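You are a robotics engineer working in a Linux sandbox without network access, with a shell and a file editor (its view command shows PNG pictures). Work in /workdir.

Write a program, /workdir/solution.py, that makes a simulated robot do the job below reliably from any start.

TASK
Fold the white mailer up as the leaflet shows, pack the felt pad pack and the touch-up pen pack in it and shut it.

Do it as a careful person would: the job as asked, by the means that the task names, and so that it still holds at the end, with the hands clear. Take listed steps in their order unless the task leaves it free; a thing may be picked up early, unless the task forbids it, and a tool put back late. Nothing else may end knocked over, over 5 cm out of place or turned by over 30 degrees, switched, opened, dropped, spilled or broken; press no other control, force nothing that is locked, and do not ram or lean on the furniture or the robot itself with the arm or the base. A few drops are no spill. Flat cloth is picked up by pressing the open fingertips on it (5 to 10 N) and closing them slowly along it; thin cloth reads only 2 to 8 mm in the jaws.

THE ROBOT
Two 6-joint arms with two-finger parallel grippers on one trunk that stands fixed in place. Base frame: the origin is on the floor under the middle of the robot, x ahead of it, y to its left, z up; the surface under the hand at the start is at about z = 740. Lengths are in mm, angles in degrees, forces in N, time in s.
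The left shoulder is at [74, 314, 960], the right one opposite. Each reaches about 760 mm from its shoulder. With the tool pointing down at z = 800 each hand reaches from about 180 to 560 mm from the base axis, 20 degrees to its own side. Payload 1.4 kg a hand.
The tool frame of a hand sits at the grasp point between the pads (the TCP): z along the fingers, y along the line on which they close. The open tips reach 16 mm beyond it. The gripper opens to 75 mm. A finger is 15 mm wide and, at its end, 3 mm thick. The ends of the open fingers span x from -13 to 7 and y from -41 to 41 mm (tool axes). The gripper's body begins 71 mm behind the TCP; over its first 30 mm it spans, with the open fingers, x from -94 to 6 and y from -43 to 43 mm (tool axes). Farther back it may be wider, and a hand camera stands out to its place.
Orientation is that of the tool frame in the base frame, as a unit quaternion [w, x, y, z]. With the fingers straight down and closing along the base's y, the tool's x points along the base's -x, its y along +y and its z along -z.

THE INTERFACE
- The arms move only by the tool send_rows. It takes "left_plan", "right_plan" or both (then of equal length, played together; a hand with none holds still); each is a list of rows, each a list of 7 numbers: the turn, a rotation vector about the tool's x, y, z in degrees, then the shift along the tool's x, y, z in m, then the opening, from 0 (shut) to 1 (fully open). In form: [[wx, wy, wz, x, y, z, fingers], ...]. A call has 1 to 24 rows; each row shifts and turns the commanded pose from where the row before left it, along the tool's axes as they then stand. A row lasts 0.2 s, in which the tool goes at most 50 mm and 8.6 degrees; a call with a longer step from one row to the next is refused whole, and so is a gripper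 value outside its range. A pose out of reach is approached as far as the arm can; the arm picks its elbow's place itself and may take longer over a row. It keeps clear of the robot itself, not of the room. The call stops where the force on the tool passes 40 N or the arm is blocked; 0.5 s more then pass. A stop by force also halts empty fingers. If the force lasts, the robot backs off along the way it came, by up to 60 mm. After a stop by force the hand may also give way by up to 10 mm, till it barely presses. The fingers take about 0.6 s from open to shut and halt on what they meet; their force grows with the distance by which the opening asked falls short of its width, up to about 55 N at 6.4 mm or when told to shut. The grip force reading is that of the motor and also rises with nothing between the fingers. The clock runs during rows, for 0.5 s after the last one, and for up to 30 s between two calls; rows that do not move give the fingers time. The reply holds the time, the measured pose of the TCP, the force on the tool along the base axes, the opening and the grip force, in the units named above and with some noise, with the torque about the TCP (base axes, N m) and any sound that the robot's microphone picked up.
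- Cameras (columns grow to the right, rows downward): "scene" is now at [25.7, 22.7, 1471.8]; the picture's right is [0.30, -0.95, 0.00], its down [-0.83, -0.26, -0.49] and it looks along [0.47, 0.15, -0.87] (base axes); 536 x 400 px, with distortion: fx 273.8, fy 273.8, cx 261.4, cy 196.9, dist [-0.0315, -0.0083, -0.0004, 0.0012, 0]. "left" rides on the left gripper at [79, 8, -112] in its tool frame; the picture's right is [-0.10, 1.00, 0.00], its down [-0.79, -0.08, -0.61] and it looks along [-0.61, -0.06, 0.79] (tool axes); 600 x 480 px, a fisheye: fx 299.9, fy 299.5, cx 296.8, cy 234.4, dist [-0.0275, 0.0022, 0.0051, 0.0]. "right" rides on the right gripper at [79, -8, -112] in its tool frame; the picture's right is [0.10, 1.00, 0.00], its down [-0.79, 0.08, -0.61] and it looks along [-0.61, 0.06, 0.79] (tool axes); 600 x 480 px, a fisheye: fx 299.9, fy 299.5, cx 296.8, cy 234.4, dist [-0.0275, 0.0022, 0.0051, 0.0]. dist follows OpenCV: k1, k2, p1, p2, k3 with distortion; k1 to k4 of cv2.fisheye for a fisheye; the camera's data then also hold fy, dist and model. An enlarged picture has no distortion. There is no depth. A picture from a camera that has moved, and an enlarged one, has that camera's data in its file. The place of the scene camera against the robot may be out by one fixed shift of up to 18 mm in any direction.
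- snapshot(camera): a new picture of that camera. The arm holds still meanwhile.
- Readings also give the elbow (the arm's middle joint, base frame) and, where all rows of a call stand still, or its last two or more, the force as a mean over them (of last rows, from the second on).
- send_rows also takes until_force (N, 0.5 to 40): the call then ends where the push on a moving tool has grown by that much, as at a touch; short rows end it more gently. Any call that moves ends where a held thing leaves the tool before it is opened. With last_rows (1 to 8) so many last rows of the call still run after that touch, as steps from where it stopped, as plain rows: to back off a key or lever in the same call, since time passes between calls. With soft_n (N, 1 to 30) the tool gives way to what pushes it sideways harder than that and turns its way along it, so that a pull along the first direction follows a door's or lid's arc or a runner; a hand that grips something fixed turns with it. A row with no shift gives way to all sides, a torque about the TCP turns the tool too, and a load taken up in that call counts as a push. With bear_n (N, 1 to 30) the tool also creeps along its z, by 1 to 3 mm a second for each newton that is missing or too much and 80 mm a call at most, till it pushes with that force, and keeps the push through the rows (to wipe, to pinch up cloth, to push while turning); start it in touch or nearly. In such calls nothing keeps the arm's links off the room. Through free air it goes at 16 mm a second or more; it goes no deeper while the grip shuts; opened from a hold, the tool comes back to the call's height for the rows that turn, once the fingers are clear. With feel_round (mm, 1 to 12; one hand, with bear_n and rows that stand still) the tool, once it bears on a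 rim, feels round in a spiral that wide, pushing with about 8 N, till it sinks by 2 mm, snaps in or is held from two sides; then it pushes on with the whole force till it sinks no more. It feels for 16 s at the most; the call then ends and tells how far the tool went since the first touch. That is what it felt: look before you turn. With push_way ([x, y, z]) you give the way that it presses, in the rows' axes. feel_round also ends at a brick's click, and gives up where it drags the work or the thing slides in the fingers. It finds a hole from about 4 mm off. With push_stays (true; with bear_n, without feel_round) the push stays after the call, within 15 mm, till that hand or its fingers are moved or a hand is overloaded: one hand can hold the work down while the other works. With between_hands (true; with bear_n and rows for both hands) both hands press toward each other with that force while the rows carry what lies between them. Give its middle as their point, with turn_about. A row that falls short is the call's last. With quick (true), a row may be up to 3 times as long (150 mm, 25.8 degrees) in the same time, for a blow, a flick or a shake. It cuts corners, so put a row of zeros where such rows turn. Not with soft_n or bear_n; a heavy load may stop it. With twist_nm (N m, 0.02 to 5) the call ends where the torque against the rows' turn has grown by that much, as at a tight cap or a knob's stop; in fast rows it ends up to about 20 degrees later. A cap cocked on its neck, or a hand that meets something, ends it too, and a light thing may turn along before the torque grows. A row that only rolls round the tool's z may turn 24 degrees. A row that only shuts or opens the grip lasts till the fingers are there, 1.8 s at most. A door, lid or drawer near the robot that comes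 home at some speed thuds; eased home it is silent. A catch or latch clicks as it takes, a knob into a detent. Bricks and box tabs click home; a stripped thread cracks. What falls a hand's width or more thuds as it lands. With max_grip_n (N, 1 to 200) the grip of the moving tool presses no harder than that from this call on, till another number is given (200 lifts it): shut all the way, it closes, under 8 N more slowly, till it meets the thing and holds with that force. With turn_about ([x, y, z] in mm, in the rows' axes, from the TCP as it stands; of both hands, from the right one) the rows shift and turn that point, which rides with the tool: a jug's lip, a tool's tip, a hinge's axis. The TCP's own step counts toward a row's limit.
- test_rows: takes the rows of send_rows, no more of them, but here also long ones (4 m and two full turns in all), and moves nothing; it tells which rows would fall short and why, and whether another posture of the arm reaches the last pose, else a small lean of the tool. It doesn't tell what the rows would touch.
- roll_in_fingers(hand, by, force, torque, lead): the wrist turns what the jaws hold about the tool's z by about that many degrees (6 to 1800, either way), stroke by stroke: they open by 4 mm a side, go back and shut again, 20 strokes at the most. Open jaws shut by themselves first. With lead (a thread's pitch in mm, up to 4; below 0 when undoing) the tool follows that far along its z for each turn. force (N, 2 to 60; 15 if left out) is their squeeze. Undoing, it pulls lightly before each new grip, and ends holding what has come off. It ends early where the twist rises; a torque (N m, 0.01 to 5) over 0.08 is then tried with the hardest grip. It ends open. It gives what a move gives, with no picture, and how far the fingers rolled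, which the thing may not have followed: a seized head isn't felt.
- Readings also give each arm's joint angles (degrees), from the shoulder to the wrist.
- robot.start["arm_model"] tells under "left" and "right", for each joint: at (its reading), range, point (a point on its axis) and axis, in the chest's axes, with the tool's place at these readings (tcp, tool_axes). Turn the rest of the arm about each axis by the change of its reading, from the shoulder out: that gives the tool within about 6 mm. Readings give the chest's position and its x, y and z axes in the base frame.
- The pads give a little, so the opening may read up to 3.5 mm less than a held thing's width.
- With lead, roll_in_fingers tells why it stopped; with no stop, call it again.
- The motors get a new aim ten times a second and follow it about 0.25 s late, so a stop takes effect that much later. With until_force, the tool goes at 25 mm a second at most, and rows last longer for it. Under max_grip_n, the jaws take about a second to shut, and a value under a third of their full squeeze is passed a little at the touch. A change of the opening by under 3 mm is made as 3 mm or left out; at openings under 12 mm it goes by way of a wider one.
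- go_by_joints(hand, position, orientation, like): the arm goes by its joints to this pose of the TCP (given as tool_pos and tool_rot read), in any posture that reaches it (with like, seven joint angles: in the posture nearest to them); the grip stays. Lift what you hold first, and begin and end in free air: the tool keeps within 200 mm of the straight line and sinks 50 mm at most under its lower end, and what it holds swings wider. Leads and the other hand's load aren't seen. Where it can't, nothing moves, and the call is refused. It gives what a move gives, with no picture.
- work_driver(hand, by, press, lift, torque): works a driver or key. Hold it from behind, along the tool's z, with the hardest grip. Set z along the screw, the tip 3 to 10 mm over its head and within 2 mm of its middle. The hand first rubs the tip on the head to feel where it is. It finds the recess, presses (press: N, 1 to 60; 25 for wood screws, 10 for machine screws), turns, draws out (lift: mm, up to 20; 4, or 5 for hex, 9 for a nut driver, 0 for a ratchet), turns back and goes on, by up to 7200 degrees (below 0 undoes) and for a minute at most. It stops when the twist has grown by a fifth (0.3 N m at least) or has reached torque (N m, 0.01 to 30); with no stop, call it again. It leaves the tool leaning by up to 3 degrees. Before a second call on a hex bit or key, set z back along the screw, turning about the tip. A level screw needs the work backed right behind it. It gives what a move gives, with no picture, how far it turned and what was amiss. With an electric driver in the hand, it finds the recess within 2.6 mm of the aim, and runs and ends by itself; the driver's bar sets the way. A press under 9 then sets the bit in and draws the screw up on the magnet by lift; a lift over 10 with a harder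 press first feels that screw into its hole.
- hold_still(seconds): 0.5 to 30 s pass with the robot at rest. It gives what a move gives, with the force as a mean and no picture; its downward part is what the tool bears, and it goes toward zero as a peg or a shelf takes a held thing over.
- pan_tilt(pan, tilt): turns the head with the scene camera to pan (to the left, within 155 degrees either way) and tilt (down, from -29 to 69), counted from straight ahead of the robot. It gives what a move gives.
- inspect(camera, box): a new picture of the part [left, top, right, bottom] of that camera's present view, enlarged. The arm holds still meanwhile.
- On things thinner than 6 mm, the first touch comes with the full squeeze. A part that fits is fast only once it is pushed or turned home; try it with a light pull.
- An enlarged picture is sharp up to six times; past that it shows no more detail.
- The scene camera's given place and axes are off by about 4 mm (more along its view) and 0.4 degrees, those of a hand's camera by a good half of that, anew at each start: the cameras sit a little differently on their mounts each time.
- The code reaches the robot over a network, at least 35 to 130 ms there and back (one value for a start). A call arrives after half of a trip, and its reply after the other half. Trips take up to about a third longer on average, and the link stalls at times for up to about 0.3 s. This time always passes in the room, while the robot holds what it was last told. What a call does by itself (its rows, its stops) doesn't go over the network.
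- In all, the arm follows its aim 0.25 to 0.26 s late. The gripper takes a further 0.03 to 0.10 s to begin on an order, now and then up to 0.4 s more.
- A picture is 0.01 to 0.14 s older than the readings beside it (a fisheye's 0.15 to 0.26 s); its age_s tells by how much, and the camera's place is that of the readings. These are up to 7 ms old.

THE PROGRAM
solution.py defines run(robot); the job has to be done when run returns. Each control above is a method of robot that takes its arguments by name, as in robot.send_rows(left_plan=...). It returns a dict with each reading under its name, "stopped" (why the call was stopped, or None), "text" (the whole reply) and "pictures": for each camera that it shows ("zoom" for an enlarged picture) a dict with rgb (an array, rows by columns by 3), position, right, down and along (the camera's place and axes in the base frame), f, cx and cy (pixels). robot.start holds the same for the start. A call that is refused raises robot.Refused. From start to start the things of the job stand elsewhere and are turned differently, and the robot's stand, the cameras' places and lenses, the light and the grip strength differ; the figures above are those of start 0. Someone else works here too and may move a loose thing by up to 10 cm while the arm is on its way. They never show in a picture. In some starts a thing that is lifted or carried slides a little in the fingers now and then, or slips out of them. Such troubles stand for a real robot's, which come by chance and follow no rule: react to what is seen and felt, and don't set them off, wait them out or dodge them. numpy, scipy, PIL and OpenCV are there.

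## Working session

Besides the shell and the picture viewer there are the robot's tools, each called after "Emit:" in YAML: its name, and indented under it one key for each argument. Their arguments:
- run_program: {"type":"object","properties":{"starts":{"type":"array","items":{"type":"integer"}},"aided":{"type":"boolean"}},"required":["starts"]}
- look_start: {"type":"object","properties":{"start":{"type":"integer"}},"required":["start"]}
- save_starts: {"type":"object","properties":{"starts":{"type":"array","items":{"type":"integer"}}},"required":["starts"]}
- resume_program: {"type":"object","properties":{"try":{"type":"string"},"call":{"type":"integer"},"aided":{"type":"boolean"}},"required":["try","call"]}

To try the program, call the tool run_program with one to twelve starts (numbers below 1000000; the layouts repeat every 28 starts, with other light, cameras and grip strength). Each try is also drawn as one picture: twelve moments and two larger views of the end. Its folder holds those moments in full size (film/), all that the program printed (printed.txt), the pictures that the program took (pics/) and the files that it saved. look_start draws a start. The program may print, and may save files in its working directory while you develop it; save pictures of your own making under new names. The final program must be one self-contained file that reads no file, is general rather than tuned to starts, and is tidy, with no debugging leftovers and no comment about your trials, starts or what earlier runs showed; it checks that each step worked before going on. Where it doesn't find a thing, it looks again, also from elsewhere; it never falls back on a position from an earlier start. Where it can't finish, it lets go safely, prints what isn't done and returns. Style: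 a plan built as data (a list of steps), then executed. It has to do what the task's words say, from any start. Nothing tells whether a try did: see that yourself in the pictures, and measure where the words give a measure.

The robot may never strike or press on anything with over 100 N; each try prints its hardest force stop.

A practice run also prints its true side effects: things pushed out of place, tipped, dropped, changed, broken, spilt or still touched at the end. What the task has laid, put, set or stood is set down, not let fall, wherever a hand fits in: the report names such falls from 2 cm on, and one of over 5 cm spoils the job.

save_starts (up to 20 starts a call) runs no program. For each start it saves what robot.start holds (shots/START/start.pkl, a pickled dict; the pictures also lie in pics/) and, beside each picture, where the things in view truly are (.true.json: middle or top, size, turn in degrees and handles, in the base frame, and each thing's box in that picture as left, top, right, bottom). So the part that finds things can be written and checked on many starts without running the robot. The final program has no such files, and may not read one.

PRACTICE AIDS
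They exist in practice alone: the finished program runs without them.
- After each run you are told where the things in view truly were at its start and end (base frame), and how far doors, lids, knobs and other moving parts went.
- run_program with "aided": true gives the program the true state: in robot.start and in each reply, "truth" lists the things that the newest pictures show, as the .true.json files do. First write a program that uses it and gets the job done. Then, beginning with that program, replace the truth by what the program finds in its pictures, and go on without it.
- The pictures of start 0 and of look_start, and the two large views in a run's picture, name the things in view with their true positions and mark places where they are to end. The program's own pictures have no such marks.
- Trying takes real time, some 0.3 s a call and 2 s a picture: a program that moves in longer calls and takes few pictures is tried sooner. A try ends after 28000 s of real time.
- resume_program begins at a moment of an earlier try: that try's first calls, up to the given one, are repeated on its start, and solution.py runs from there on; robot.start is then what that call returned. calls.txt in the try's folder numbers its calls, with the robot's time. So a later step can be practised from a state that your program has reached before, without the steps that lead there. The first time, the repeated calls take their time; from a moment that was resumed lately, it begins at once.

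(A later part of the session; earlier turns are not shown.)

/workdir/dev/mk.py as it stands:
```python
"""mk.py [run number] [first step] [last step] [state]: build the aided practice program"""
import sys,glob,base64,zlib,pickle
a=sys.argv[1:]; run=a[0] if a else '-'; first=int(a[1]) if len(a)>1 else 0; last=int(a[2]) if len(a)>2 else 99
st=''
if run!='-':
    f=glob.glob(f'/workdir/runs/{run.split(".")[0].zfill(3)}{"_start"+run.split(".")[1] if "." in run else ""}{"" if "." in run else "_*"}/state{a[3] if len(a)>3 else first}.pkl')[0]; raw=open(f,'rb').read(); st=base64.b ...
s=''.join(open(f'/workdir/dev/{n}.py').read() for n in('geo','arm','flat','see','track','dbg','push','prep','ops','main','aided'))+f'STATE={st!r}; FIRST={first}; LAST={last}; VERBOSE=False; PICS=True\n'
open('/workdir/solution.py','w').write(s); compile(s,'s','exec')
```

View /tmp/m.png

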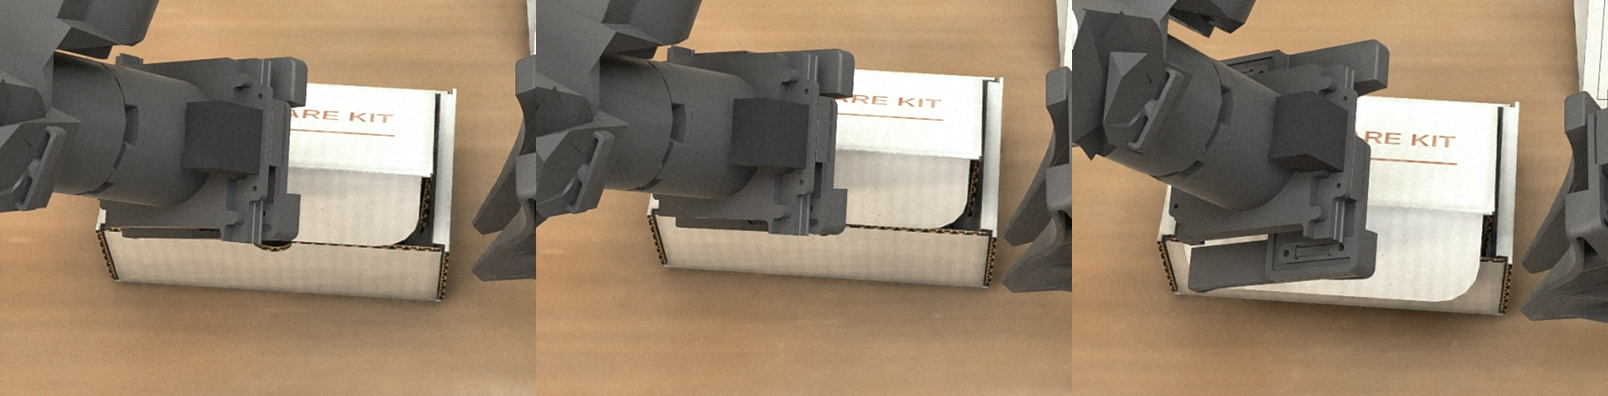

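```bash
cd /workdir; cat fin/ex.py fin/mk.py fin/dbg.py; sed -n 1,93p fin/aided.py; cat > solution.py <<'E'
def run(robot):
    print({k: v for k, v in robot.start.items() if k.startswith('left_') or k == 'time'})
E
```

```text
"""ex.py run.start step last 'code': shadow build that takes the calibration from another try and re-reads the arms"""
import sys,subprocess
subprocess.run([sys.executable,'/workdir/fin/mk.py',*sys.argv[1:4]])
s=open('/workdir/solution.py').read()
s=s.replace("    JOB=job\n","    JOB=job\n    for a in job.rig.arms.values(): a.read(robot.start); a.let_be()\n    "+sys.argv[4]+"\n")
open('/workdir/solution.py','w').write(s)
"""mk.py final | mk.py [run number] [first step] [last step] [state]: build the final or the shadow program"""
import sys,glob,base64,zlib,pickle,re
def source(names): return ''.join(open(f'/workdir/fin/{n}.py').read() for n in names)
def final(): return re.sub(r'(?m)^ *(self|job)(\.rig)?\.log\(.*\n','',source(('geo','arm','see','track','push','prep','ops','main')))
if __name__=='__main__':
    a=sys.argv[1:]
    if a[0]=='final': s=final()
    else:
        run=a[0]; first=int(a[1]) if len(a)>1 else 0; last=int(a[2]) if len(a)>2 else 99; st=''
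        if run!='-':
            f=glob.glob(f'/workdir/runs/{run.split(".")[0].zfill(3)}{"_start"+run.split(".")[1] if "." in run else ""}{"" if "." in run else "_*"}/state{a[3] if len(a)>3 else first}.pkl')[0]; raw=open(f,'rb').read(); st=base64.b64encode(zlib.compress(raw)).decode(); print(f.split('/')[-2],'call',pickle.loads(raw)['calls'])
        s=source(('geo','arm','see','track','dbg','push','prep','ops','main','aided'))+f'STATE={st!r}; FIRST={first}; LAST={last}; VERBOSE=False; PICS=True\n'
    compile(s,'s','exec'); open('/workdir/solution.py','w').write(s)


import pickle, time, base64, zlib
np.set_printoptions(precision=1, suppress=True, linewidth=170)
NAMES={'front wall':'front','back wall':'back','lid':'lid','tuck flap':'tuck',**{s+a:s+b for s in('left ','right ') for a,b in(('front ear','front ear'),('back ear','back ear'),('lid wing','wing'),('outer wall','outer'),('wall top','top'),('inner wall','inner'))}}
def truth(r):
    return {NAMES.get(k,k):t for t in r.get('truth',[]) for k in[t['name'].replace('white mailer ','')]}
def true_box(r,old=None):
    th=truth(r)
    if 'white mailer' not in th: return old
    m=th['white mailer']; nm={'front':(-51.5,0),'back':(51.5,0),'left outer':(0,93),'right outer':(0,-93)}
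    A=[(v,th[k]['pivot'][:2]) for k,v in nm.items() if k in th]+[((0,0),m['centre'][:2])]
    x=least_squares(lambda x:np.r_[np.ravel([at(pose([x[0],x[1],0],rot([0,0,1],x[2])),[*a,0])[:2]-b for a,b in A]),x[2]-m['yaw']-90],[*m['centre'][:2],m['yaw']+90]).x
    return pose([*x[:2],741.4],rot([0,0,1],x[2]))
def fine(r):
    th=truth(r); m=th.get('white mailer',{})
    return ' '.join(f"{''.join(w[0] for w in k.split()) if ' ' in k else k}={t['now']:.0f}" for k,t in sorted(th.items()) if 'now' in t and abs(t['now'])>1.5)+(f" @{m['centre'][0]:.0f},{m['centre'][1]:.0f},{m['centre'][2]:.0f} y{m['yaw']+90:.0f} t{m['tilt']}" if m else '')


# ================================================================ practice only: the truth is logged, never used
DATA,LOG,SEEN=[],[],{}
def _record(job,tag):
    r=job.rig.reply; th=truth(r); job.true_folds.update({k:t['now'] for k,t in th.items() if 'now' in t}); job.true=true_box(r,job.true)
    DATA.append(dict(call=job.rig.calls,step=job.step,tag=tag,folds=dict(job.true_folds),seen=[k for k in th if k in PANELS],box=job.gauge@job.true,prior=(job.box,dict(job.folds)),levelling=job.eyes.levelling,wood=job.eyes.whole.wood,
        arms={n:(a.true_chain(a.q),a.width) for n,a in job.rig.arms.items()},packs={k:(t['centre'],t['yaw'],t.get('tilt')) for k,t in th.items() if k[-4:]=='pack'},gauge=job.gauge,slack=job.slack(),loose=job.asked))
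    pickle.dump(DATA,open('data.pkl','wb'))
_zoom=Eyes.zoom
def _zoomed(self,*a,**k):
    v=_zoom(self,*a,**k)
    if AIDED and JOB.step>7: _record(JOB,JOB.tag)
    return v
Eyes.zoom=_zoomed
def _log(self,tag,pic=False):
    if tag[:2]=='==':
        LOG.append(f'{tag} ({self.step}) call {self.rig.calls}')
        if self.tries: print('again',self.step)
        return
    if isinstance(pic,Arm):
        a=pic; pic=False; N=inv(self.box)@a.now; w=a.width/2
        tag+=f" tip {at(N,[6,w*a.side,TIP]).round(1)} F{np.round(self.rig.reply.get(a.name+'_force',0))}"
        if VERBOSE: self.rig.snapshot(a)
    if (pic and PICS or tag[:7]=='trouble') and self.step>7:
        self.tag=tag; self.eyes.zoom(np.concatenate([at(T,o[1,:,:3]) for T,o in zip(panel_poses(self.box,{**self.folds,**self.true_folds}).values(),FACES)]))
    o=' '.join(f"{a.name[0]}{at(inv(self.box)@a.now,END).round().astype(int)}w{a.width:.0f}" for a in self.rig.moved if at(a.now,END)[2]<920 and self.box is not None)
    LOG.append(f"  {self.rig.calls} {tag}: {news(self)} | {o}"); open('log.txt','w').write('\n'.join(LOG))
def news(self):
    now=fine(self.rig.reply).split(); seen=SEEN.copy(); SEEN.update({re.match('[a-z]+=|.',w).group():w for w in now})
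    return ' '.join(w for w in now if w not in seen.values())
_play=Rig.play
def _played(self,plans,**k):
    self.moved=list(plans); return _play(self,plans,**k)
Rig.play=_played
Rig.log=lambda s,q:setattr(s,'q',q)
def short(k): return ''.join(w[0] for w in k.split()) if ' ' in k else k
def brief(f): return ' '.join(f"{short(k)}={v:.0f}" for k,v in f.items() if abs(v)>1.5)
_look=Job.look
def _looked(self,**loose):
    self.tag,self.asked='look',loose or self.loose; free=[*self.slack(),*self.asked]; _look(self,**loose); o=''
    if AIDED:
        d,w=gap(self.gauge@self.true,self.box); bad=[k for k in free if k in DATA[-1]['seen'] and abs(self.folds[k]-self.true_folds[k])>{'front':3,'back':4,'lid':8,'outer':5,'top':99,'inner':99,'tuck':25}.get(k.split()[-1],9)]
        if bad or np.abs(d).max()>3.5 or abs(w[2])>1.2: o=f" OFF {np.r_[d[:2],w[2]]} "+' '.join(f'{short(k)}={self.true_folds[k]:.0f}' for k in bad)
    LOG.append(f'  {self.rig.calls} look {self.box[:2,3]} {heading(self.box):.1f} q{self.rig.q:.2f} {brief({k:self.folds[k] for k in free})}{o}')
Job.log,Job.look,Job.tag,Job.asked=_log,_looked,'',{}
_find=Bench.find_blank
def _found(self,level=False):
    _find(self,level)
    if AIDED: self.true=true_box(self.rig.reply); self.gauge=self.box@inv(self.true)
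    LOG.append(f'  blank {self.box[:2,3]} {heading(self.box):.1f}')
Bench.find_blank=_found
_pack=Bench.find_pack
def _packed(self,n,a):
    T=_pack(self,n,a); LOG.append(f'  {n} {T[:2,3]} {heading(T):.0f}'); return T
Bench.find_pack=_packed
_sight=Bench.sight
def _sighted(self,a,**k):
    self.rig.settle(); N=a.now; ok=_sight(self,a,**k); LOG.append(f'  sight {a.name} {ok} {gap(N,a.now)[0]} {gap(N,a.now)[1]}'); return ok
Bench.sight=_sighted
_call=Rig.call
def _counted(self,c,**k):
    self.calls+=1; r=_call(self,c,**k)
    extra={k for k in set(r)-KNOWN if not any(w in k for w in('stops so far','stopped in','joints allow','mean force','times; it','taken'))}
    if extra or r.get('stopped'): LOG.append(f"    {self.calls} {({k:str(r[k])[:80] for k in extra})} {r.get('stopped')}")
    return r
KNOWN={h+k for h in HANDS for k in('_tool_pos','_tool_rot','_force','_moment','_gripper_width','_grasp_force','_joint angles','_elbow')}|{'time','text','stopped','pictures','truth','chest position','chest axes','head pan, tilt'}
Rig.call=_counted; Rig.calls=0; Rig.moved=[]
def dump(job):
    e=job.eyes
    return {'arms':{n:a.__dict__ for n,a in job.rig.arms.items()},'job':{k:v for k,v in job.__dict__.items() if k not in('rig','left','right','eyes','holds','taken')},
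            'holds':{a.name:v for a,v in job.holds.items()},'eyes':e and ({k:v for k,v in e.whole.pic.items() if k!='rgb'},e.levelling,e.whole.wood,(np.nan_to_num(e.scenery)*15).round().astype('u1')),'calls':job.rig.calls}
def restore(robot,st):
    job=Job.__new__(Job); rig=job.rig=Rig.__new__(Rig); rig.robot=robot; rig.reply=robot.start; rig.arms={}; rig.heard=set(); rig.moved=[]
    for n,d in st['arms'].items(): rig.arms[n]=Arm.__new__(Arm); rig.arms[n].__dict__.update(d)
    job.left=rig.left=rig.arms['left']; job.right=rig.right=rig.arms['right']; job.__dict__.update({'taken':{},**st['job']}); rig.calls=st['calls']
    job.holds={a:st.get('holds',{}).get(n) for n,a in rig.arms.items()}
    e=job.eyes=Eyes.__new__(Eyes); pic,e.levelling,wood,sc=st['eyes']; e.scenery=sc/np.float32(15); e.rig=rig; e.gaze=(0,60); e.whole=e.view({**pic,'rgb':np.full((400,536,3),200,'u1')},wood)
    return job
def run(robot):
    global JOB,AIDED
    AIDED='truth' in robot.start
    if STATE: job=restore(robot,pickle.loads(zlib.decompress(base64.b64decode(STATE))))
    else: job=Job(robot); job.true_folds={}
    JOB=job
    try:
        for k,step in list(enumerate(PLAN))[FIRST:LAST]:
            pickle.dump(dump(job),open(f'state{k}.pkl','wb')); job.step=k
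            if not carry_out(job,step): print('NOT DONE',k,step.title); break
            if k==0: LOG.append(f'  edge {job.edge} leaflet {job.leaflet} place {job.place[:2,3]}')
        else: pickle.dump(dump(job),open(f'state{k+1}.pkl','wb'))
    finally: open('log.txt','w').write('\n'.join(LOG))
    print('end call',job.rig.calls,'looks off:',sum('OFF' in l for l in LOG),brief(job.true_folds or job.folds))
```

Emit:
resume_program:
  try: "123_start66"
  call: 548
  aided: true

```text
start 66: the program ran to its end; ended at 1240 s after 0 calls; force stops 0; side effects: ck box lid is still touched; ck box flap is still touched; picture: runs/124_start66/film.png
truly, at the start (base frame, mm): white mailer middle [428.0, 120.0, 741.0], turned 158.0 degrees; felt pad pack middle [365.0, -318.0, 748.0], turned -48.0 degrees; white mailer inside top [426.0, 116.0, 743.0], turned 158.0 degrees; touch-up pen pack middle [378.0, 398.0, 748.0], turned 151.0 degrees; white mailer right front ear middle [354.0, 236.0, 741.0], turned to -0.0 degrees (shut 90.0, open 0.0); white mailer right outer wall middle [315.0, 167.0, 741.0], turned to -0.0 degrees (shut 90.0, open 0.0); white mailer right lid wing middle [272.0, 12.0, 741.0], turned to 0.0 degrees (shut 90.0, open 0.0); white mailer right wall top middle [285.0, 179.0, 741.0], turned to -0.0 degrees (shut 90.0, open 0.0); white mailer right inner wall middle [256.0, 191.0, 741.0], turned to -0.0 degrees (shut 90.0, open 0.0); white mailer tuck flap middle [339.0, -97.0, 741.0], turned to -0.0 degrees (shut 90.0, open 0.0); white mailer lid middle [367.0, -27.0, 741.0], turned to -0.0 degrees (shut 90.0, open 0.0); white mailer front wall middle [459.0, 194.0, 741.0], turned to 0.0 degrees (shut 90.0, open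 0.0); white mailer right back ear middle [294.0, 90.0, 741.0], turned to 0.0 degrees (shut 90.0, open 0.0); white mailer back wall middle [397.0, 45.0, 741.0], turned to -0.0 degrees (shut 90.0, open 0.0); white mailer left lid wing middle [462.0, -67.0, 741.0], turned to 0.0 degrees (shut 90.0, open 0.0); white mailer left back ear middle [502.0, 4.0, 741.0], turned to 0.0 degrees (shut 90.0, open 0.0)
truly, at the end (base frame, mm): white mailer middle [471.0, 30.0, 741.0], turned -94.0 degrees; felt pad pack middle [496.0, 5.0, 751.0], turned 86.0 degrees; white mailer inside top [475.0, 30.0, 743.0], turned -94.0 degrees; touch-up pen pack middle [458.0, 28.0, 751.0], turned 85.0 degrees; white mailer tuck flap middle [429.0, 33.0, 824.0], turned to 104.0 degrees (shut 90.0, open 0.0); white mailer lid middle [479.0, 29.0, 824.0], turned to 60.6 degrees (shut 90.0, open 0.0); white mailer left lid wing middle [474.0, 108.0, 806.0], turned to 100.2 degrees (shut 90.0, open 0.0); white mailer front wall middle [420.0, 33.0, 770.0], turned to 90.6 degrees (shut 90.0, open 0.0); white mailer left wall top middle [477.0, 120.0, 800.0], turned to 79.7 degrees (shut 90.0, open 0.0); white mailer right front ear middle [436.0, -58.0, 769.0], turned to 89.5 degrees (shut 90.0, open 0.0); white mailer right lid wing middle [463.0, -51.0, 806.0], turned to 93.0 degrees (shut 90.0, open 0.0); white mailer right wall top middle [465.0, -60.0, 800.0], turned to 81.4 degrees (shut 90.0, open 0.0); white mailer left front ear middle [448.0, 122.0, 769.0], turned to 89.5 degrees (shut 90.0, open 0.0); white mailer left inner wall middle [476.0, 116.0, 773.0], turned to 99.4 degrees (shut 90.0, open 0.0); white mailer right outer wall middle [464.0, -63.0, 771.0], turned to 89.6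 degrees (shut 90.0, open 0.0); white mailer right inner wall middle [465.0, -56.0, 772.0], turned to 97.9 degrees (shut 90.0, open 0.0)
truly, parts that move: white mailer right front ear turns from 90 (shut) to 0 (open) degrees: -0 at the start, -24.7 to 172 on the way, 89.5 at the end; white mailer right outer wall turns from 90 (shut) to 0 (open) degrees: -0 at the start, -0.2 to 90.6 on the way, 89.6 at the end; white mailer right lid wing turns from 90 (shut) to 0 (open) degrees: 0 at the start, 0 to 158.3 on the way, 93 at the end; white mailer right wall top turns from 90 (shut) to 0 (open) degrees: -0 at the start, -0.4 to 98.2 on the way, 81.4 at the end; white mailer right inner wall turns from 90 (shut) to 0 (open) degrees: -0 at the start, -0 to 110.8 on the way, 97.9 at the end; white mailer tuck flap turns from 90 (shut) to 0 (open) degrees: -0 at the start, -0 to 145.4 on the way, 104 at the end; white mailer lid turns from 90 (shut) to 0 (open) degrees: -0 at the start, -3.2 to 60.6 on the way, 60.6 at the end; white mailer front wall turns from 90 (shut) to 0 (open) degrees: 0 at the start, 0 to 145.2 on the way, 90.6 at the end
{'time': 1240.2, 'left_tool_pos': [434.7, 58.9, 840.2], 'left_tool_rot': [0.373, 0.713, 0.588, -0.076], 'left_force': [-3.5, 1.2, 11.7], 'left_moment': [-0.06, -0.16, 0.07], 'left_gripper_width': 32.6, 'left_grasp_force': 4.1, 'left_joint angles': [29.3, 21.2, 0.0, 124.1, -5.1, 67.6, -63.4], 'left_elbow': [161.0, 242.8, 1205.8]}
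```

```bash
cd /workdir; grep -h -A4 " lid 73:" $(ls runs/*/log.txt | tail -40) | cut -c1-200 | tail -90
```

```text
--
  603 lid 73: lid=75 rw=99 tuck=103 @473,53,741 y-1 | l[-28  17  72]w32
  604 look [459.1  59.5] 0.2 q0.91 tuck=95 lid=85 OFF [-0.8 -0.4  0.9] lid=75
  605 open u=70: lid=84 tuck=95 @474,54,741 | l[-40  18  57]w60
  606 look [459.8  60.1] -0.3 q0.85 tuck=95 lid=90
  608 down: front=89 lfe=89 lid=90 rfe=89 tuck=89 | l[-40  18  57]w60
--
  625 lid 73: lid=69 tuck=116 @441,77,741 | l[-28  13  77]w32
  626 look [444.   73.7] -2.8 q0.90 lid=85 tuck=140 OFF [-0.5 -0.5 -0.2] lid=69 lid=69
  627 open u=67: lid=79 tuck=99 @440,78,741 | l[-39  13  62]w60
  628 look [444.  74.] -2.7 q0.86 tuck=100 lid=85
  630 down: front=89 lfe=89 lid=87 rfe=89 tuck=92 | l[-39  14  60]w60
--
  454 lid 73: lid=71 tuck=115 @449,16,741 | l[-26  14  75]w33
  455 look [449.9   7.8] -0.2 q0.92 tuck=92 lid=71
  456 open u=68: lid=68 tuck=104 @448,16,741 | l[-38  15  74]w60
  457 look [448.8   8.3] 0.1 q0.89 tuck=79 lid=83 OFF [-0.1 -1.3  0.3] tuck=104 lid=68 tuck=104
  459 down: front=89 lid=90 tuck=90 | l[-40  15  57]w60
--
  579 lid 73: lid=74 rfe=89 tuck=102 @456,67,741 | l[-31  16  73]w32
  580 look [456.1  48.6] 2.0 q0.90 tuck=118 lid=85 OFF [-0.8 -0.7  0.5] lid=74
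  581 open u=71: front=89 lid=84 tuck=95 @454,67,741 | l[-45  17  57]w60
  582 look [454.9  49.7] 2.0 q0.86 tuck=112 lid=93 OFF [0.4 0.1 0.2] lid=84
  584 down: lid=89 tuck=91 @453,67,741 | l[-45  17  58]w60
--
  659 lid 73: lid=68 tuck=112 @455,78,741 | l[-27  14  79]w33
  660 look [443.   81.1] 0.7 q0.89 lid=82 tuck=122 OFF [-0.8 -1.2  0.3] lid=68 lid=68
  661 open u=68: lid=75 tuck=102 @454,78,741 | l[-39  14  66]w60
  662 look [443.4  81.6] 0.2 q0.86 tuck=79 lid=84 OFF [ 0.  -0.8 -0.4] lid=75
  664 down: front=89 lid=85 tuck=94 | l[-40  16  61]w60
--
  1068 lid 73: lid=72 tuck=103 @428,12,741 | l[-29  17  75]w34
  1069 look [416.1   9.9] 0.1 q0.92 tuck=101 lid=80
  1070 open u=70: lid=79 tuck=99 @426,13,741 | l[-45  16  64]w60
  1071 look [415.1  10.5] 0.2 q0.88 tuck=71 lid=86 OFF [-0.  -0.7  0.2] tuck=99 tuck=99
  1073 down: front=89 lid=88 rfe=89 tuck=92 | l[-45  17  59]w60
--
  532 lid 73: lid=69 tuck=111 @456,26,741 y2 | l[-27  16  78]w32
  533 look [447.8  23.1] 2.1 q0.90 lid=76 tuck=116
  534 open u=70: lid=70 tuck=104 @454,26,741 y3 | l[-41  17  72]w60
  535 look [445.4  23.5] 2.8 q0.86 tuck=109 lid=77
  537 down: front=89 lid=86 tuck=93 | l[-41  17  61]w60
--
  582 lid 73: lid=71 tuck=116 @463,55,741 | l[-26  16  75]w32
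  583 look [448.3  62.5] -4.3 q0.85 tuck=140 lid=86 OFF [-0.7 -0.5  0.1] lid=71
  584 open u=66: lid=83 rfe=89 tuck=96 | l[-37  16  58]w60
  585 look [449.2  62.6] -4.6 q0.82 tuck=90 lid=88
  587 down: front=89 lid=89 tuck=91 | l[-37  17  59]w59
--
  514 lid 73: lid=70 tuck=115 @451,47,741 | l[-27  14  76]w32
  515 look [448.2  57. ] 2.4 q0.89 lid=87 tuck=140 OFF [-1.  -1.1  0.3] lid=70 tuck=115 lid=70 tuck=115
  516 open u=65: lfe=89 lid=83 tuck=96 @452,47,741 | l[-36  14  58]w60
  517 look [449.2  57.3] 2.0 q0.83 tuck=81 lid=88
  519 down: front=89 lid=88 rfe=89 tuck=92 | l[-37  15  60]w60
--
  518 lid 73: lid=70 tuck=119 @452,94,741 | l[-25  16  76]w32
  519 look [447.6  81.8] -0.2 q0.87 tuck=131 lid=83 OFF [-1.   0.3  0.6] lid=70
  520 open u=65: lid=80 tuck=98 @452,95,741 | l[-34  16  61]w60
  521 look [449.1  81.8] -1.2 q0.84 tuck=79 lid=85
  523 down: front=89 lid=89 tuck=91 | l[-36  16  59]w60
--
  491 lid 73: lfe=90 lid=69 tuck=112 @450,10,741 | l[-27  14  77]w32
  492 look [446.6  13.3] -0.9 q0.84 lid=74 tuck=113
  493 open u=69: lid=68 rfe=90 tuck=104 @447,11,741 | l[-39  14  75]w60
  494 look [443.9  14.1] -0.2 q0.82 tuck=109 lid=73
  496 down: front=89 lfe=89 lid=86 tuck=94 | l[-39  15  62]w60
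--
  503 lid 73: lid=72 tuck=105 @465,-4,741 | l[-30  15  75]w32
  504 look [458.9  10.7] 0.0 q0.85 tuck=113 lid=81 OFF [-0.7 -1.4  0.8] lid=72
  505 open u=71: lfe=90 lid=79 rfe=90 tuck=99 @462,-4,741 y0 | l[-46  15  64]w60
  506 look [457.   11.4] 0.4 q0.80 tuck=109 lid=86
  508 down: front=89 lfe=89 lid=87 rfe=89 tuck=93 | l[-44  16  60]w60
--
  501 lid 73: lid=73 tuck=105 @464,-6,741 | l[-30  14  74]w32
  502 look [458.1   9.9] -0.5 q0.84 tuck=117 lid=80
  503 open u=71: lfe=90 lid=78 tuck=99 @461,-5,741 y0 | l[-47  14  65]w60
  504 look [455.3  10.7] 0.1 q0.79 tuck=111 lid=85
  506 down: front=89 lfe=89 lid=89 rfe=89 tuck=91 @460,-4,741 | l[-45  16  59]w60
--
  632 lid 73: lid=73 tuck=105 @442,47,741 | l[-30  15  74]w32
  633 look [449.   48.2] -0.9 q0.81 lid=79 tuck=117
  634 open u=71: lid=78 tuck=100 @439,49,741 | l[-45  16  65]w60
  635 look [447.5  49.7] -0.9 q0.77 tuck=79 lid=84
  637 down: front=89 lid=89 tuck=91 | l[-45  16  58]w60
--
  698 lid 73: lfe=90 lid=71 tuck=108 @440,55,741 | l[-29  15  75]w34
  699 look [453.   57.6] 1.5 q0.77 lid=85 tuck=119 OFF [-1.6 -1.7 -0.2] lid=71 lid=71
  700 open u=68: lid=83 tuck=96 | l[-39  15  59]w60
  702 look [454.1  58.3] 1.2 q0.72 tuck=118 lid=88
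  704 down: front=89 lid=89 tuck=91 | l[-41  16  59]w60
```

```bash
cd /workdir; cat fin/arm.py | sed -n 1,264p
```

```text
# ---------------------------------------------------------------- the arms
JOINTS = [0, 1, 3, 4, 5, 6]
TIP = 16.0
END = (0, 0, TIP)
OPENING = 75.0
# In the tool frame: marks on the open fingertips, the outermost points of the hand, the wrist and its motor.
TIP_MARKS = np.array([[5.2, -39.4, 14.3], [5.2, 39.4, 14.3]])
HAND = np.array([(x, y, z) for y in (-1, 1) for x, y, z in ((0, 41 * y, 16), (-30, 62 * y, -56), (-94, 50 * y, -60),
                                                            (105, 22 * y, -112), (-44, 30 * y, -195))])
WRIST = (-44, 0, -166)
WRIST_MOTOR = [(-142, 0, -150), (-142, 0, -200)]


def tips_at(point, R, spot=END):
    """The tool's pose in orientation R at which this spot of the hand lies at this point."""
    return pose(point - R @ spot, R)


class Trouble(Exception):
    """A step did not work."""


class Arm:
    """One arm: its joints, what was last commanded, and how its true pose differs from its readings."""
    # Joint offsets, sag per N m, and the shift of the arm's foot: expected values and spreads.
    USUAL = np.array([0, 0, 0, 0, 0, 0, .08, .5, 1, 0, 0, 0])
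    SPREAD = np.array([1.5, 2.5, 3, 4, 3, 3, .1, .3, .7, 9, 9, 7])
    STIFFNESS = np.array([4, 6, 3.7, .3, .28, .15])  # N m per degree

    def __init__(self, name, start):
        model = start['arm_model'][name]
        self.name, self.side = name, 1 if name == 'left' else -1
        self.chest = pose(start['chest position'])
        self.zero, self.range, self.points, self.axes = (
            np.array(model[key], float)[JOINTS] for key in ('at', 'range', 'point', 'axis'))
        self.axes = unit(self.axes)
        self.home = pose(model['tcp'], Rotation.from_matrix(np.array(model['tool_axes']).T).as_matrix())
        self.errors = self.USUAL.copy()
        self.sightings = []
        self.read(start)
        self.local_q, self.local = self.q, np.zeros(6)
        self.mount = inv(self.reading) @ camera_pose(start['pictures'][name])
        self.grip, self.astray = self.width, False
        self.let_be()

    def let_be(self):
        """Take the present readings as what is commanded."""
        self.command, self.goal_q, self.push = self.reading, self.q, np.zeros(3)

    def read(self, reply):
        w, *xyz = reply[self.name + '_tool_rot']
        self.reading = pose(reply[self.name + '_tool_pos'], Rotation.from_quat([*xyz, w]).as_matrix())
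        self.q = np.array(reply[self.name + '_joint angles'], float)[JOINTS]
        self.width = reply[self.name + '_gripper_width']

    def chain(self, q):
        """Tool pose, and each joint's axis and point, at the joint angles q."""
        T, axes, points = self.chest, [], []
        for angle, point, axis in zip(q - self.zero, self.points, self.axes):
            axes.append(T[:3, :3] @ axis)
            points.append(at(T, point))
            T = T @ hinge(point, axis, angle)
        return T @ self.home, np.array(axes), np.array(points)

    def true_chain(self, q, errors=None):
        """The same as they truly stand, with the joints' offsets and their sag under the arm's weight."""
        near = np.exp(-np.sum(((q - self.local_q) / [25, 25, 40, 40, 40, 70]) ** 2)) if errors is None else 0
        errors = self.errors if errors is None else errors
        T, axes, points = self.chain(q)
        centres = np.r_[(points[1:4] + points[2:5]) / 2, points[5:], [at(T, [-44, 0, -85])]]
        weights = np.array([11.8, 8.8, 4.4, 3.9, 6.9])
        q = q + errors[:6]
        for j in (1, 2, 3):
            lever = weights[j - 1:] @ (centres[j - 1:] - points[j]) / 1000
            q[j] += errors[5 + j] * (lever[0] * axes[j, 1] - lever[1] * axes[j, 0])
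        T, axes, points = self.chain(q)
        return nudge(pose(errors[9:]) @ T, self.local * near), axes, points + errors[9:]

    def truly(self, q, reading, errors=None):
        """The true pose of the tool that goes with these readings."""
        return self.true_chain(q, errors)[0] @ inv(self.chain(q)[0]) @ reading

    @property
    def now(self):
        return self.truly(self.q, self.reading)

    @property
    def goal(self):
        return self.true_chain(self.goal_q)[0]

    def give(self, q, push):
        """How far the soft joints must be commanded beyond q for the fingertips to exert this force."""
        T, axes, points = self.chain(q)
        return np.cross(axes, at(T, [0, 0, TIP]) - points) @ push / 1000 / self.STIFFNESS

    def solve(self, T, q):
        """Joint readings near q that put the tool truly at T, and by how much (mm and degrees) they miss it.
        At the end of its reach the hand leans, rather than that the fingertips fall short."""
        low, high = self.range[:, 0] + [2, 2, 24, 2, 8, 2], self.range[:, 1] - 2
        for _ in range(25):
            here, axes, points = self.true_chain(q)
            d, w = at(T, END) - at(here, END), gap(here, T)[1]
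            J, free = np.r_[np.radians(np.cross(axes, at(here, END) - points)).T, axes.T * .5], np.ones(6, bool)
            for _ in range(2):
                step = np.linalg.solve((J * free).T @ (J * free) + .005 * np.eye(6), (J * free).T @ np.r_[d, w * .5])
                free &= np.where(step < 0, q > low, q < high)
            if np.abs(step).max() < .01:
                break
            q = np.clip(q + step * min(1, 20 / np.abs(step).max()), low, high)
        return q, np.linalg.norm(np.r_[d, w])

    def postures(self, poses):
        """Joint readings that take the tool through these poses, as far as they are within reach."""
        q, miss = self.solve(poses[0], np.array([10., 40, 100, 0, 80, 0]))
        if miss > .5:
            q = np.r_[q[:5], -.8 * q[5]]
        for T in poses:
            q, miss = self.solve(T, q)
            if miss > .5:
                return
            yield q

    def margin(self, q):
        """Degrees to the nearest stop of a joint, or to a stretched elbow."""
        return (np.abs(self.range - q[:, None]).min(1) - [0, 0, 15, 0, 0, 0]).min()

    def learn(self, camera, weight=1.0):
        """Take in where the hand's camera truly stood at the present readings."""
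        self.sightings.append((self.q, self.reading, camera @ inv(self.mount), weight))

        def misfit(x):
            rows = [(x - self.USUAL) / self.SPREAD]
            for q, reading, seen, w in self.sightings:
                d, t = gap(self.truly(q, reading, x), seen)
                rows.append(np.r_[d / .9, t / .3] * w)
            return np.concatenate(rows)
        self.errors = least_squares(misfit, self.errors, x_scale=self.SPREAD, loss='soft_l1', f_scale=2,
                                    max_nfev=6).x
        self.local_q = self.q
        self.local = .8 * np.concatenate(gap(self.truly(self.q, self.reading, self.errors), self.sightings[-1][2]))


class Rig:
    """Both arms, moved along waypoints given as true poses."""

    def __init__(self, robot):
        self.robot = robot
        self.arms = {name: Arm(name, robot.start) for name in HANDS}
        self.left, self.right = self.arms['left'], self.arms['right']
        self.reply, self.heard = robot.start, set()

    def call(self, control, **arguments):
        self.reply = getattr(self.robot, control)(**arguments)
        self.heard.update(re.findall(r'\w+', self.reply.get('heard', '')))
        if 'left_tool_pos' in self.reply:
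            for arm in self.arms.values():
                arm.read(self.reply)
        return self.reply

    def move(self, paths, speed=20.0, spin=6.0, rest=0, **options):
        """paths: for each moving arm a list of waypoints. A waypoint is a pose, an opening in mm, a force in N
        (as a list) that the fingertips are to exert, a tuple of these, or None. Tells why it stopped, if it did."""
        track = {arm: [(arm.goal, arm.grip, arm.push)] for arm in paths}
        for k in range(max(map(len, paths.values()))):
            ends, n = {}, 1
            for arm, path in paths.items():
                T, grip, push = before = track[arm][-1]
                item = path[k] if k < len(path) else None
                for part in item if isinstance(item, tuple) else (item,):
                    if isinstance(part, np.ndarray):
                        T = part
                    elif isinstance(part, list):
                        push = np.array(part, float)
                    elif isinstance(part, (int, float)):
                        grip = part
                ends[arm] = T, grip, push
                d, w = gap(before[0], T)
                n = max(n, np.linalg.norm(d) / speed, np.linalg.norm(w) / spin, abs(grip - before[1]) / 25,
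                        np.linalg.norm(push - before[2]) / 5)
            n = int(np.ceil(n - 1e-3))
            for arm in paths:
                (A, a, f), (B, b, g) = track[arm][-1], ends[arm]
                track[arm] += [(blend(A, B, t), a + (b - a) * t, f + (g - f) * t) for t in np.arange(1, n + 1) / n]
        plans = {}
        for arm, steps in track.items():
            q, plans[arm] = arm.goal_q, []
            for T, grip, push in steps[1:] + steps[-1:] * rest:
                q, miss = arm.solve(T, q)
                if miss > 16:
                    raise Trouble(f'the {arm.name} arm does not reach {T[:3, 3].round()}')
                plans[arm].append((q, grip, push))
        return self.play(plans, **options)

    def travel(self, routes, **options):
        """Go through free air by the joints, which never runs into their stops.
        routes: for each moving arm a list of joint readings."""
        plans = {}
        for arm, route in routes.items():
            corners = np.array([arm.goal_q, *route])
            rows = np.r_[0, np.abs(np.diff(corners, axis=0) / [3, 3, 3.5, 5, 5, 6]).max(1).cumsum()]
            plans[arm] = corners, rows
        n = int(max(rows[-1] for _, rows in plans.values())) + 1
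        stopped = self.play({arm: [(np.array(along(rows[-1] * k / n, rows, *corners.T)), arm.grip, np.zeros(3))
                                   for k in range(1, n + 1)] for arm, (corners, rows) in plans.items()}, **options)
        for arm in routes:
            self.anchor(arm)
        return stopped

    def settle(self):
        """Wait till the arms are at rest."""
        for _ in range(4):
            before = {arm: arm.q for arm in self.arms.values()}
            if all(np.abs(arm.goal_q - q).max() < 1.5 for arm, q in before.items()):
                return
            self.call('hold_still', seconds=.6)
            if all(np.abs(arm.q - q).max() < .15 for arm, q in before.items()):
                return

    def dwell(self, seconds):
        self.call('hold_still', seconds=min(seconds, 30))

    def snapshot(self, arm):
        self.settle()
        return self.call('snapshot', camera=arm.name)['pictures'][arm.name]

    def play(self, plans, carrying=False, **options):
        """Send lists of (joint readings, opening, force), one row each. Tells why it stopped, if it did."""
        while any(plans.values()):
            rows = {}
            for arm, plan in plans.items():
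                rows[arm.name + '_plan'] = []
                for arm.goal_q, arm.grip, arm.push in plan[:24]:
                    T = arm.chain(arm.goal_q + arm.give(arm.goal_q, arm.push))[0]
                    d, w = gap(arm.command, T)
                    T = blend(arm.command, T, 1 / max(1, np.linalg.norm(d) / 49, np.linalg.norm(w) / 8.5))
                    step, arm.command = inv(arm.command) @ T, T
                    row = [*turn_of(step[:3, :3]), *step[:3, 3] / 1000, np.clip(arm.grip / OPENING, 0, 1)]
                    rows[arm.name + '_plan'].append([float(v) for v in row])
            aims = {arm: arm.command for arm in self.arms.values()}
            reply, done = self.call('send_rows', **rows, **options), 24
            stopped = reply['stopped']
            for arm in self.arms.values():
                short = next((reply[key] for key in reply if key.startswith(arm.name + ' hand out of reach')), None)
                if reply['stopped'] or short:
                    arm.let_be()
                    arm.astray = True
                if short and np.linalg.norm(gap(arm.reading, aims[arm])[0]) > 20:
                    stopped = short
            if stopped:
                if carrying or 'left the tool' not in stopped:
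                    return stopped
                done = min(int(re.search(r'row (\d+)', stopped).group(1)), min(map(len, plans.values())) - 1)
            plans = {arm: plan[done:] for arm, plan in plans.items()}
        return None

    def anchor(self, arm):
        """After a stop or a row that fell short the commanded pose is not known exactly; in free air, name it anew."""
        if arm.astray:
            x, y, z, w = Rotation.from_matrix(arm.command[:3, :3]).as_quat()
            self.call('go_by_joints', hand=arm.name, position=arm.command[:3, 3].tolist(), orientation=[w, x, y, z],
                      like=np.insert(arm.q, 2, 0).tolist())
            arm.astray = False
```

```bash
cd /workdir; for f in $(ls runs/*/log.txt | tail -40); do grep -h -E " (wedge|lid [0-9]+):" $f | sed -E 's/ (lw|rw|lfe|rfe|front|back|lbe|rbe|li|ri|lt|rt|lo|ro)=[-0-9]+//g; s/^ *[0-9]+ //; s/@[0-9,-]+//; s/ y-?[0-9]+//; s/\| //; s/ +/ /g' | tr '\n' ';'; echo; done | grep . | cut -c1-330; python fin/mk.py - 0; sed -i 's/PICS=True/PICS=False/' solution.py
```

```text
wedge: tuck=113 l[ 37 18 148]w42;lid 19: lid=13 tuck=119 l[ 10 18 137]w39;lid 41: lid=29 tuck=125 l[ -7 17 118]w34;lid 56: lid=49 tuck=121 l[-19 16 98]w33;lid 73: lid=72 tuck=107 l[-31 16 74]w34;
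wedge: lid=2 tuck=116 l[ 38 18 147]w42;lid 19: lid=19 l[ 4 17 132]w40;lid 41: lid=40 l[-12 17 111]w35;lid 63: lid=63 tuck=112 l[-25 17 86]w31;lid 73: lid=75 tuck=103 l[-28 17 72]w32;
wedge: tuck=113 l[ 36 13 148]w42;lid 19: lid=14 tuck=119 l[ 9 14 136]w39;lid 41: lid=30 tuck=125 l[ -7 13 117]w34;lid 57: lid=47 tuck=126 l[-18 13 100]w31;lid 73: lid=69 tuck=116 l[-28 13 77]w32;
wedge: tuck=115 l[ 40 15 148]w42;lid 19: lid=21 tuck=116 l[ 5 15 133]w39;lid 41: lid=37 l[-10 14 113]w34;lid 63: lid=59 tuck=121 l[-21 13 88]w31;lid 73: lid=71 tuck=115 l[-26 14 75]w33;
wedge: lid=4 tuck=116 l[ 40 17 146]w42;lid 19: lid=21 l[ 3 16 128]w40;lid 41: lid=40 tuck=115 l[-11 15 110]w35;lid 61: lid=58 tuck=109 l[-24 15 91]w32;lid 73: lid=74 tuck=102 l[-31 16 73]w32;
wedge: tuck=110 l[ 38 16 150]w42;lid 19: lid=13 tuck=117 l[ 11 15 138]w39;lid 41: lid=30 tuck=122 l[ -7 15 119]w34;lid 58: lid=46 l[-18 14 101]w31;lid 73: lid=68 tuck=112 l[-27 14 79]w33;
wedge: lid=2 tuck=116 l[ 39 18 147]w42;lid 19: lid=23 l[ 3 18 132]w39;lid 41: lid=36 l[-10 15 115]w35;lid 58: lid=57 tuck=110 l[-23 16 94]w31;lid 73: lid=72 tuck=103 l[-29 17 75]w34;
wedge: tuck=112 l[ 37 17 148]w42;lid 19: lid=14 tuck=118 l[ 10 17 136]w39;lid 41: lid=31 tuck=123 l[ -9 16 117]w34;lid 58: lid=49 tuck=122 l[-21 16 98]w32;lid 73: lid=69 tuck=111 l[-27 16 78]w32;
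wedge: lid=6 tuck=116 l[ 32 16 144]w42;lid 23: lid=17 tuck=122 l[ 7 16 131]w39;lid 45: lid=34 tuck=125 l[ -9 16 113]w34;lid 60: lid=53 tuck=124 l[-20 15 94]w31;lid 73: lid=71 tuck=116 l[-26 16 75]w32;
wedge: tuck=114 l[ 38 15 148]w42;lid 19: lid=14 tuck=120 l[ 10 15 135]w39;lid 41: lid=31 tuck=125 l[ -7 14 116]w34;lid 58: lid=50 tuck=124 l[-19 13 97]w32;lid 73: lid=70 tuck=115 l[-27 14 76]w32;
wedge: tuck=114 l[ 38 18 148]w42;lid 19: lid=14 tuck=122 l[ 11 17 134]w40;lid 41: lid=30 tuck=127 l[ -5 16 116]w34;lid 58: lid=49 tuck=128 l[-16 16 97]w31;lid 73: lid=70 tuck=119 l[-25 16 76]w32;
wedge: tuck=113 l[ 39 14 150]w42;lid 19: lid=14 tuck=119 l[ 10 15 137]w39;lid 41: lid=30 tuck=124 l[ -7 14 119]w34;lid 57: lid=48 tuck=123 l[-19 14 99]w32;lid 73: lid=69 tuck=112 l[-27 14 77]w32;
wedge: tuck=116 l[ 35 16 145]w42;lid 19: lid=16 l[ 6 16 134]w42;lid 41: lid=35 l[-12 16 115]w36;lid 60: lid=58 tuck=112 l[-26 15 91]w32;lid 73: lid=72 tuck=105 l[-30 15 75]w32;
wedge: tuck=113 l[ 36 15 147]w43;lid 19: lid=17 tuck=116 l[ 5 15 134]w40;lid 41: lid=38 l[-13 15 112]w35;lid 63: lid=62 tuck=109 l[-28 14 87]w31;lid 73: lid=73 tuck=105 l[-30 14 74]w32;
wedge: tuck=110 l[ 36 14 149]w42;lid 19: lid=14 tuck=119 l[ 10 14 136]w40;lid 41: lid=32 tuck=123 l[ -9 13 116]w34;lid 58: lid=54 tuck=117 l[-23 13 95]w32;lid 73: lid=73 tuck=105 l[-30 15 74]w32;
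wedge: lid=2 tuck=117 l[ 39 17 146]w43;lid 19: lid=14 tuck=122 l[ 11 16 134]w40;lid 41: lid=30 tuck=127 l[ -6 15 116]w34;lid 58: lid=50 tuck=124 l[-19 14 98]w31;lid 73: lid=71 tuck=108 l[-29 15 75]w34;
```

Emit:
run_program:
  starts: [66]
  aided: true

```text
start 66: the program ran to its end; ended at 1164 s after 526 calls; force stops 0; side effects: none; picture: runs/125_start66/film.png
truly, at the start (base frame, mm): white mailer middle [428.0, 120.0, 741.0], turned 158.0 degrees; felt pad pack middle [365.0, -318.0, 748.0], turned -48.0 degrees; white mailer inside top [426.0, 116.0, 743.0], turned 158.0 degrees; touch-up pen pack middle [378.0, 398.0, 748.0], turned 151.0 degrees; white mailer right front ear middle [354.0, 236.0, 741.0], turned to -0.0 degrees (shut 90.0, open 0.0); white mailer right outer wall middle [315.0, 167.0, 741.0], turned to -0.0 degrees (shut 90.0, open 0.0); white mailer right lid wing middle [272.0, 12.0, 741.0], turned to 0.0 degrees (shut 90.0, open 0.0); white mailer right wall top middle [285.0, 179.0, 741.0], turned to -0.0 degrees (shut 90.0, open 0.0); white mailer right inner wall middle [256.0, 191.0, 741.0], turned to -0.0 degrees (shut 90.0, open 0.0); white mailer tuck flap middle [339.0, -97.0, 741.0], turned to -0.0 degrees (shut 90.0, open 0.0); white mailer lid middle [367.0, -27.0, 741.0], turned to -0.0 degrees (shut 90.0, open 0.0); white mailer front wall middle [459.0, 194.0, 741.0], turned to 0.0 degrees (shut 90.0, open 0.0); white mailer right back ear middle [294.0, 90.0, 741.0], turned to 0.0 degrees (shut 90.0, open 0.0); white mailer back wall middle [397.0, 45.0, 741.0], turned to -0.0 degrees (shut 90.0, open 0.0); white mailer left lid wing middle [462.0, -67.0, 741.0], turned to 0.0 degrees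 (shut 90.0, open 0.0); white mailer left back ear middle [502.0, 4.0, 741.0], turned to 0.0 degrees (shut 90.0, open 0.0)
truly, at the end (base frame, mm): white mailer middle [440.0, 39.0, 741.0], turned -91.0 degrees; touch-up pen pack middle [425.0, 38.0, 751.0], turned 87.0 degrees; white mailer left wall top middle [442.0, 129.0, 800.0], turned to 80.7 degrees (shut 90.0, open 0.0); white mailer right wall top middle [438.0, -51.0, 800.0], turned to 80.8 degrees (shut 90.0, open 0.0); white mailer left front ear middle [412.0, 130.0, 769.0], turned to 89.4 degrees (shut 90.0, open 0.0); white mailer left outer wall middle [442.0, 133.0, 771.0], turned to 89.6 degrees (shut 90.0, open 0.0); white mailer right front ear middle [408.0, -50.0, 769.0], turned to 89.4 degrees (shut 90.0, open 0.0); white mailer left inner wall middle [442.0, 126.0, 772.0], turned to 98.5 degrees (shut 90.0, open 0.0); white mailer right outer wall middle [438.0, -54.0, 771.0], turned to 89.6 degrees (shut 90.0, open 0.0); white mailer left lid wing middle [442.0, 119.0, 776.0], turned to 95.2 degrees (shut 90.0, open 0.0); white mailer right inner wall middle [438.0, -47.0, 772.0], turned to 98.4 degrees (shut 90.0, open 0.0); white mailer right lid wing middle [439.0, -41.0, 776.0], turned to 93.5 degrees (shut 90.0, open 0.0); white mailer right back ear middle [466.0, -51.0, 769.0], turned to 89.5 degrees (shut 90.0, open 0.0); white mailer lid middle [440.0, 39.0, 797.0], turned to 91.4 degrees (shut 90.0, open 0.0); white mailer front wall middle [388.0, 40.0, 770.0], turned to 89.3 degrees (shut 90.0, open 0.0); white mailer tuck flap middle [391.0, 40.0, 769.0], turned to 88.1 degrees (shut 90.0, open 0.0)
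truly, parts that move: white mailer right front ear turns from 90 (shut) to 0 (open) degrees: -0 at the start, -22.4 to 172 on the way, 89.4 at the end; white mailer right outer wall turns from 90 (shut) to 0 (open) degrees: -0 at the start, -0.4 to 90.6 on the way, 89.6 at the end; white mailer right lid wing turns from 90 (shut) to 0 (open) degrees: 0 at the start, 0 to 159.3 on the way, 93.5 at the end; white mailer right wall top turns from 90 (shut) to 0 (open) degrees: -0 at the start, -0.4 to 98.6 on the way, 80.8 at the end; white mailer right inner wall turns from 90 (shut) to 0 (open) degrees: -0 at the start, -0 to 122.9 on the way, 98.4 at the end; white mailer tuck flap turns from 90 (shut) to 0 (open) degrees: -0 at the start, -0 to 146.5 on the way, 88.1 at the end; white mailer lid turns from 90 (shut) to 0 (open) degrees: -0 at the start, -3.9 to 91.5 on the way, 91.4 at the end; white mailer front wall turns from 90 (shut) to 0 (open) degrees: 0 at the start, 0 to 144.4 on the way, 89.3 at the end
end call 526 looks off: 1 back=91 front=89 lid=87 rfe=89 lbe=90 ro=90 rbe=90 lw=95 rw=94 tuck=93 rt=81 lo=90 lfe=89 lt=81 li=98 ri=98
```

```bash
cd /workdir; tail -22 runs/125_start66/log.txt | cut -c1-200; grep -n -A32 "^def blank_panels\|^PANELS\|^def panels" fin/geo.py | head -80; sed -n 164,200p fin/ops.py
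```

```text
  484 hold: front=90 rfe=90 @435,41,742 | r[-53 -48  50]w2
  485 look [440.5  51.6] -0.6 q0.89 lw=2 tuck=79
  495 wing: lbe=89 lw=162 lid=-4 rbe=89 @437,38,741 y-1 | l[47 47 98]w0
  496 back: lfe=90 lw=95 | l[17 95 98]w0
  498 look [442.9  49.4] -1.1 q0.88 lw=96 lid=-3 tuck=80
== shut the lid try 0 (29) call 498
  501 wedge: back=89 tuck=115 | l[ 37  15 147]w42
  502 lid 19: back=91 lid=15 rbe=90 tuck=120 @437,38,742 | l[  9  15 136]w39
  505 look [442.2  48.8] -1.6 q0.80 lid=17 tuck=113
  506 lid 41: lid=31 tuck=124 @437,39,741 | l[ -8  14 116]w34
  507 look [441.4  48.5] -1.4 q0.83 lid=33 tuck=120
    508 {} stopped in row 4 (left hand): the held thing left the tool; the commanded pose is now the measured one
  509 lid 58: lid=55 tuck=116 @438,37,741 | l[-24  14  93]w31
  510 look [442.3  46.4] -1.0 q0.87 lid=63 tuck=121
  511 lid 73: lid=75 tuck=102 @442,37,741 y-2 | l[-31  16  72]w34
  512 look [445.9  46.3] -1.5 q0.89 tuck=118 lid=87 OFF [-0.5 -1.1  0.4] lid=75
  513 open u=70: front=89 lfe=89 lid=87 rfe=89 tuck=93 @441,37,741 | l[-46  16  55]w60
  514 look [445.3  47. ] -1.8 q0.85 tuck=100 lid=93
  515 down: lid=89 tuck=90 | l[-44  17  58]w60
  516 press: lid=92 tuck=88 @440,39,741 y-1 | l[-49  23  51]w60
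  517 ease: lid=91 | l[-49  17  69]w60
  526 look [444.3  50. ] -1.4 q0.80 tuck=85 lid=95
139:PANELS = mailer_panels()
140-
141-
142-def panel_poses(T, folds):
143-    """Pose of each panel's flat coordinates, for the mailer's pose T and the folds in degrees."""
144-    poses = {}
145-    for name, (parent, point, axis, _) in PANELS.items():
146-        poses[name] = poses.get(parent, T) @ hinge(point, axis, folds.get(name, 0))
147-    return poses
148-
149-
150-def edge_samples(step=4.0):
151-    """Points along the cut edges: (panel, place in the flat blank, outward normal)."""
152-    samples = []
153-    loops = [(name, p[3]) for name, p in PANELS.items()]
154-    loops += [('floor', np.array([(-10.8, y - 2.2), (-10.8, y + 2.2), (10.8, y + 2.2), (10.8, y - 2.2)]))
155-              for y in (-86.2, 86.2)]
156-    for k, (name, loop) in enumerate(loops):
157-        for a, b in zip(loop, np.roll(loop, -1, 0)):
158-            length = np.linalg.norm(b - a)
159-            if length < 4:
160-                continue
161-            normal = np.array([b[1] - a[1], a[0] - b[0]]) / length
162-            n = max(1, round(length / step))
163-            for t in (np.arange(n) + .5) / n:
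164-                p = a + (b - a) * t
165-                joined = k < len(PANELS) and any(
166-                    cv2.pointPolygonTest(other[3].astype('f4'), tuple(p + normal * .7), False) >= 0
167-                    for other in PANELS.values())
168-                if not joined:
169-                    samples.append((list(PANELS).index(name), (*p, 0), (*normal, 0)))
170-    return [np.array(column) for column in zip(*samples)]
171-
    def hold_wall(self, arm):
        """Pinch the front wall."""
        def wall(y, z, opening, force=0.):
            return self.way(arm, [-51.5, y, z], tool(-90, 31), (6, 0, TIP), (0, 0, -force), opening)
        if self.holds[self.other(arm)]:
            self.let_go(self.other(arm))
            self.look()
        if self.holds[arm] != 'front wall':
            self.holds[arm] = 'front wall'
            self.go(arm, wall(150, 120, 24), wall(90, 85, 24), wall(52, 46, 24), speed=14)
            self.go(arm, wall(52, 46, 0), wall(52, 46, 0, 3), rest=3, max_grip_n=40)
            self.log('hold')
            self.look()

    def hold_lid(self, arm):
        """Pinch the upright lid just over its crease."""
        def lid(y, height, opening, force=0., azimuth=-90, dip=26):
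            F = self.frame('lid')
            R = F[:3, :3] @ rot(Y, 90) @ tool(azimuth, dip)
            return self.way(arm, at(F, [109.5 + height, y, 0]), R, (6, 0, TIP), (0, 0, -force), opening)
        if self.holds[arm] != 'lid':
            self.travel({each: self.way(each, [-20, 200, 150], tool(-80, 45))[0] for each in self.holds})
            self.holds[arm] = 'lid'
            self.go(arm, self.way(arm, [-10, 175, 125], tool(-80, 38)), lid(150, 56, 50, azimuth=-83, dip=32),
                    lid(110, 40, 50, azimuth=-86, dip=29), lid(64, 22, 44), speed=16)
            self.go(arm, lid(64, 22, 0), lid(64, 22, 0, 4), rest=3, max_grip_n=45)
            self.log('hold')
            self.look()

    def let_go(self, arm):
        """Open the fingers that pinch the lid or the front wall, and draw them back."""
        opening, back, swing = (44, 85, 6 * arm.side) if self.holds[arm] == 'lid' else (24, 70, 0)
        self.holds[arm] = None
        self.go(arm, [0, 0, 0], opening, speed=14)
        self.go(arm, slid(arm.goal @ pose([0, 0, -back]), [0, 0, swing]), speed=14)

    # ---- the front and the back wall
```

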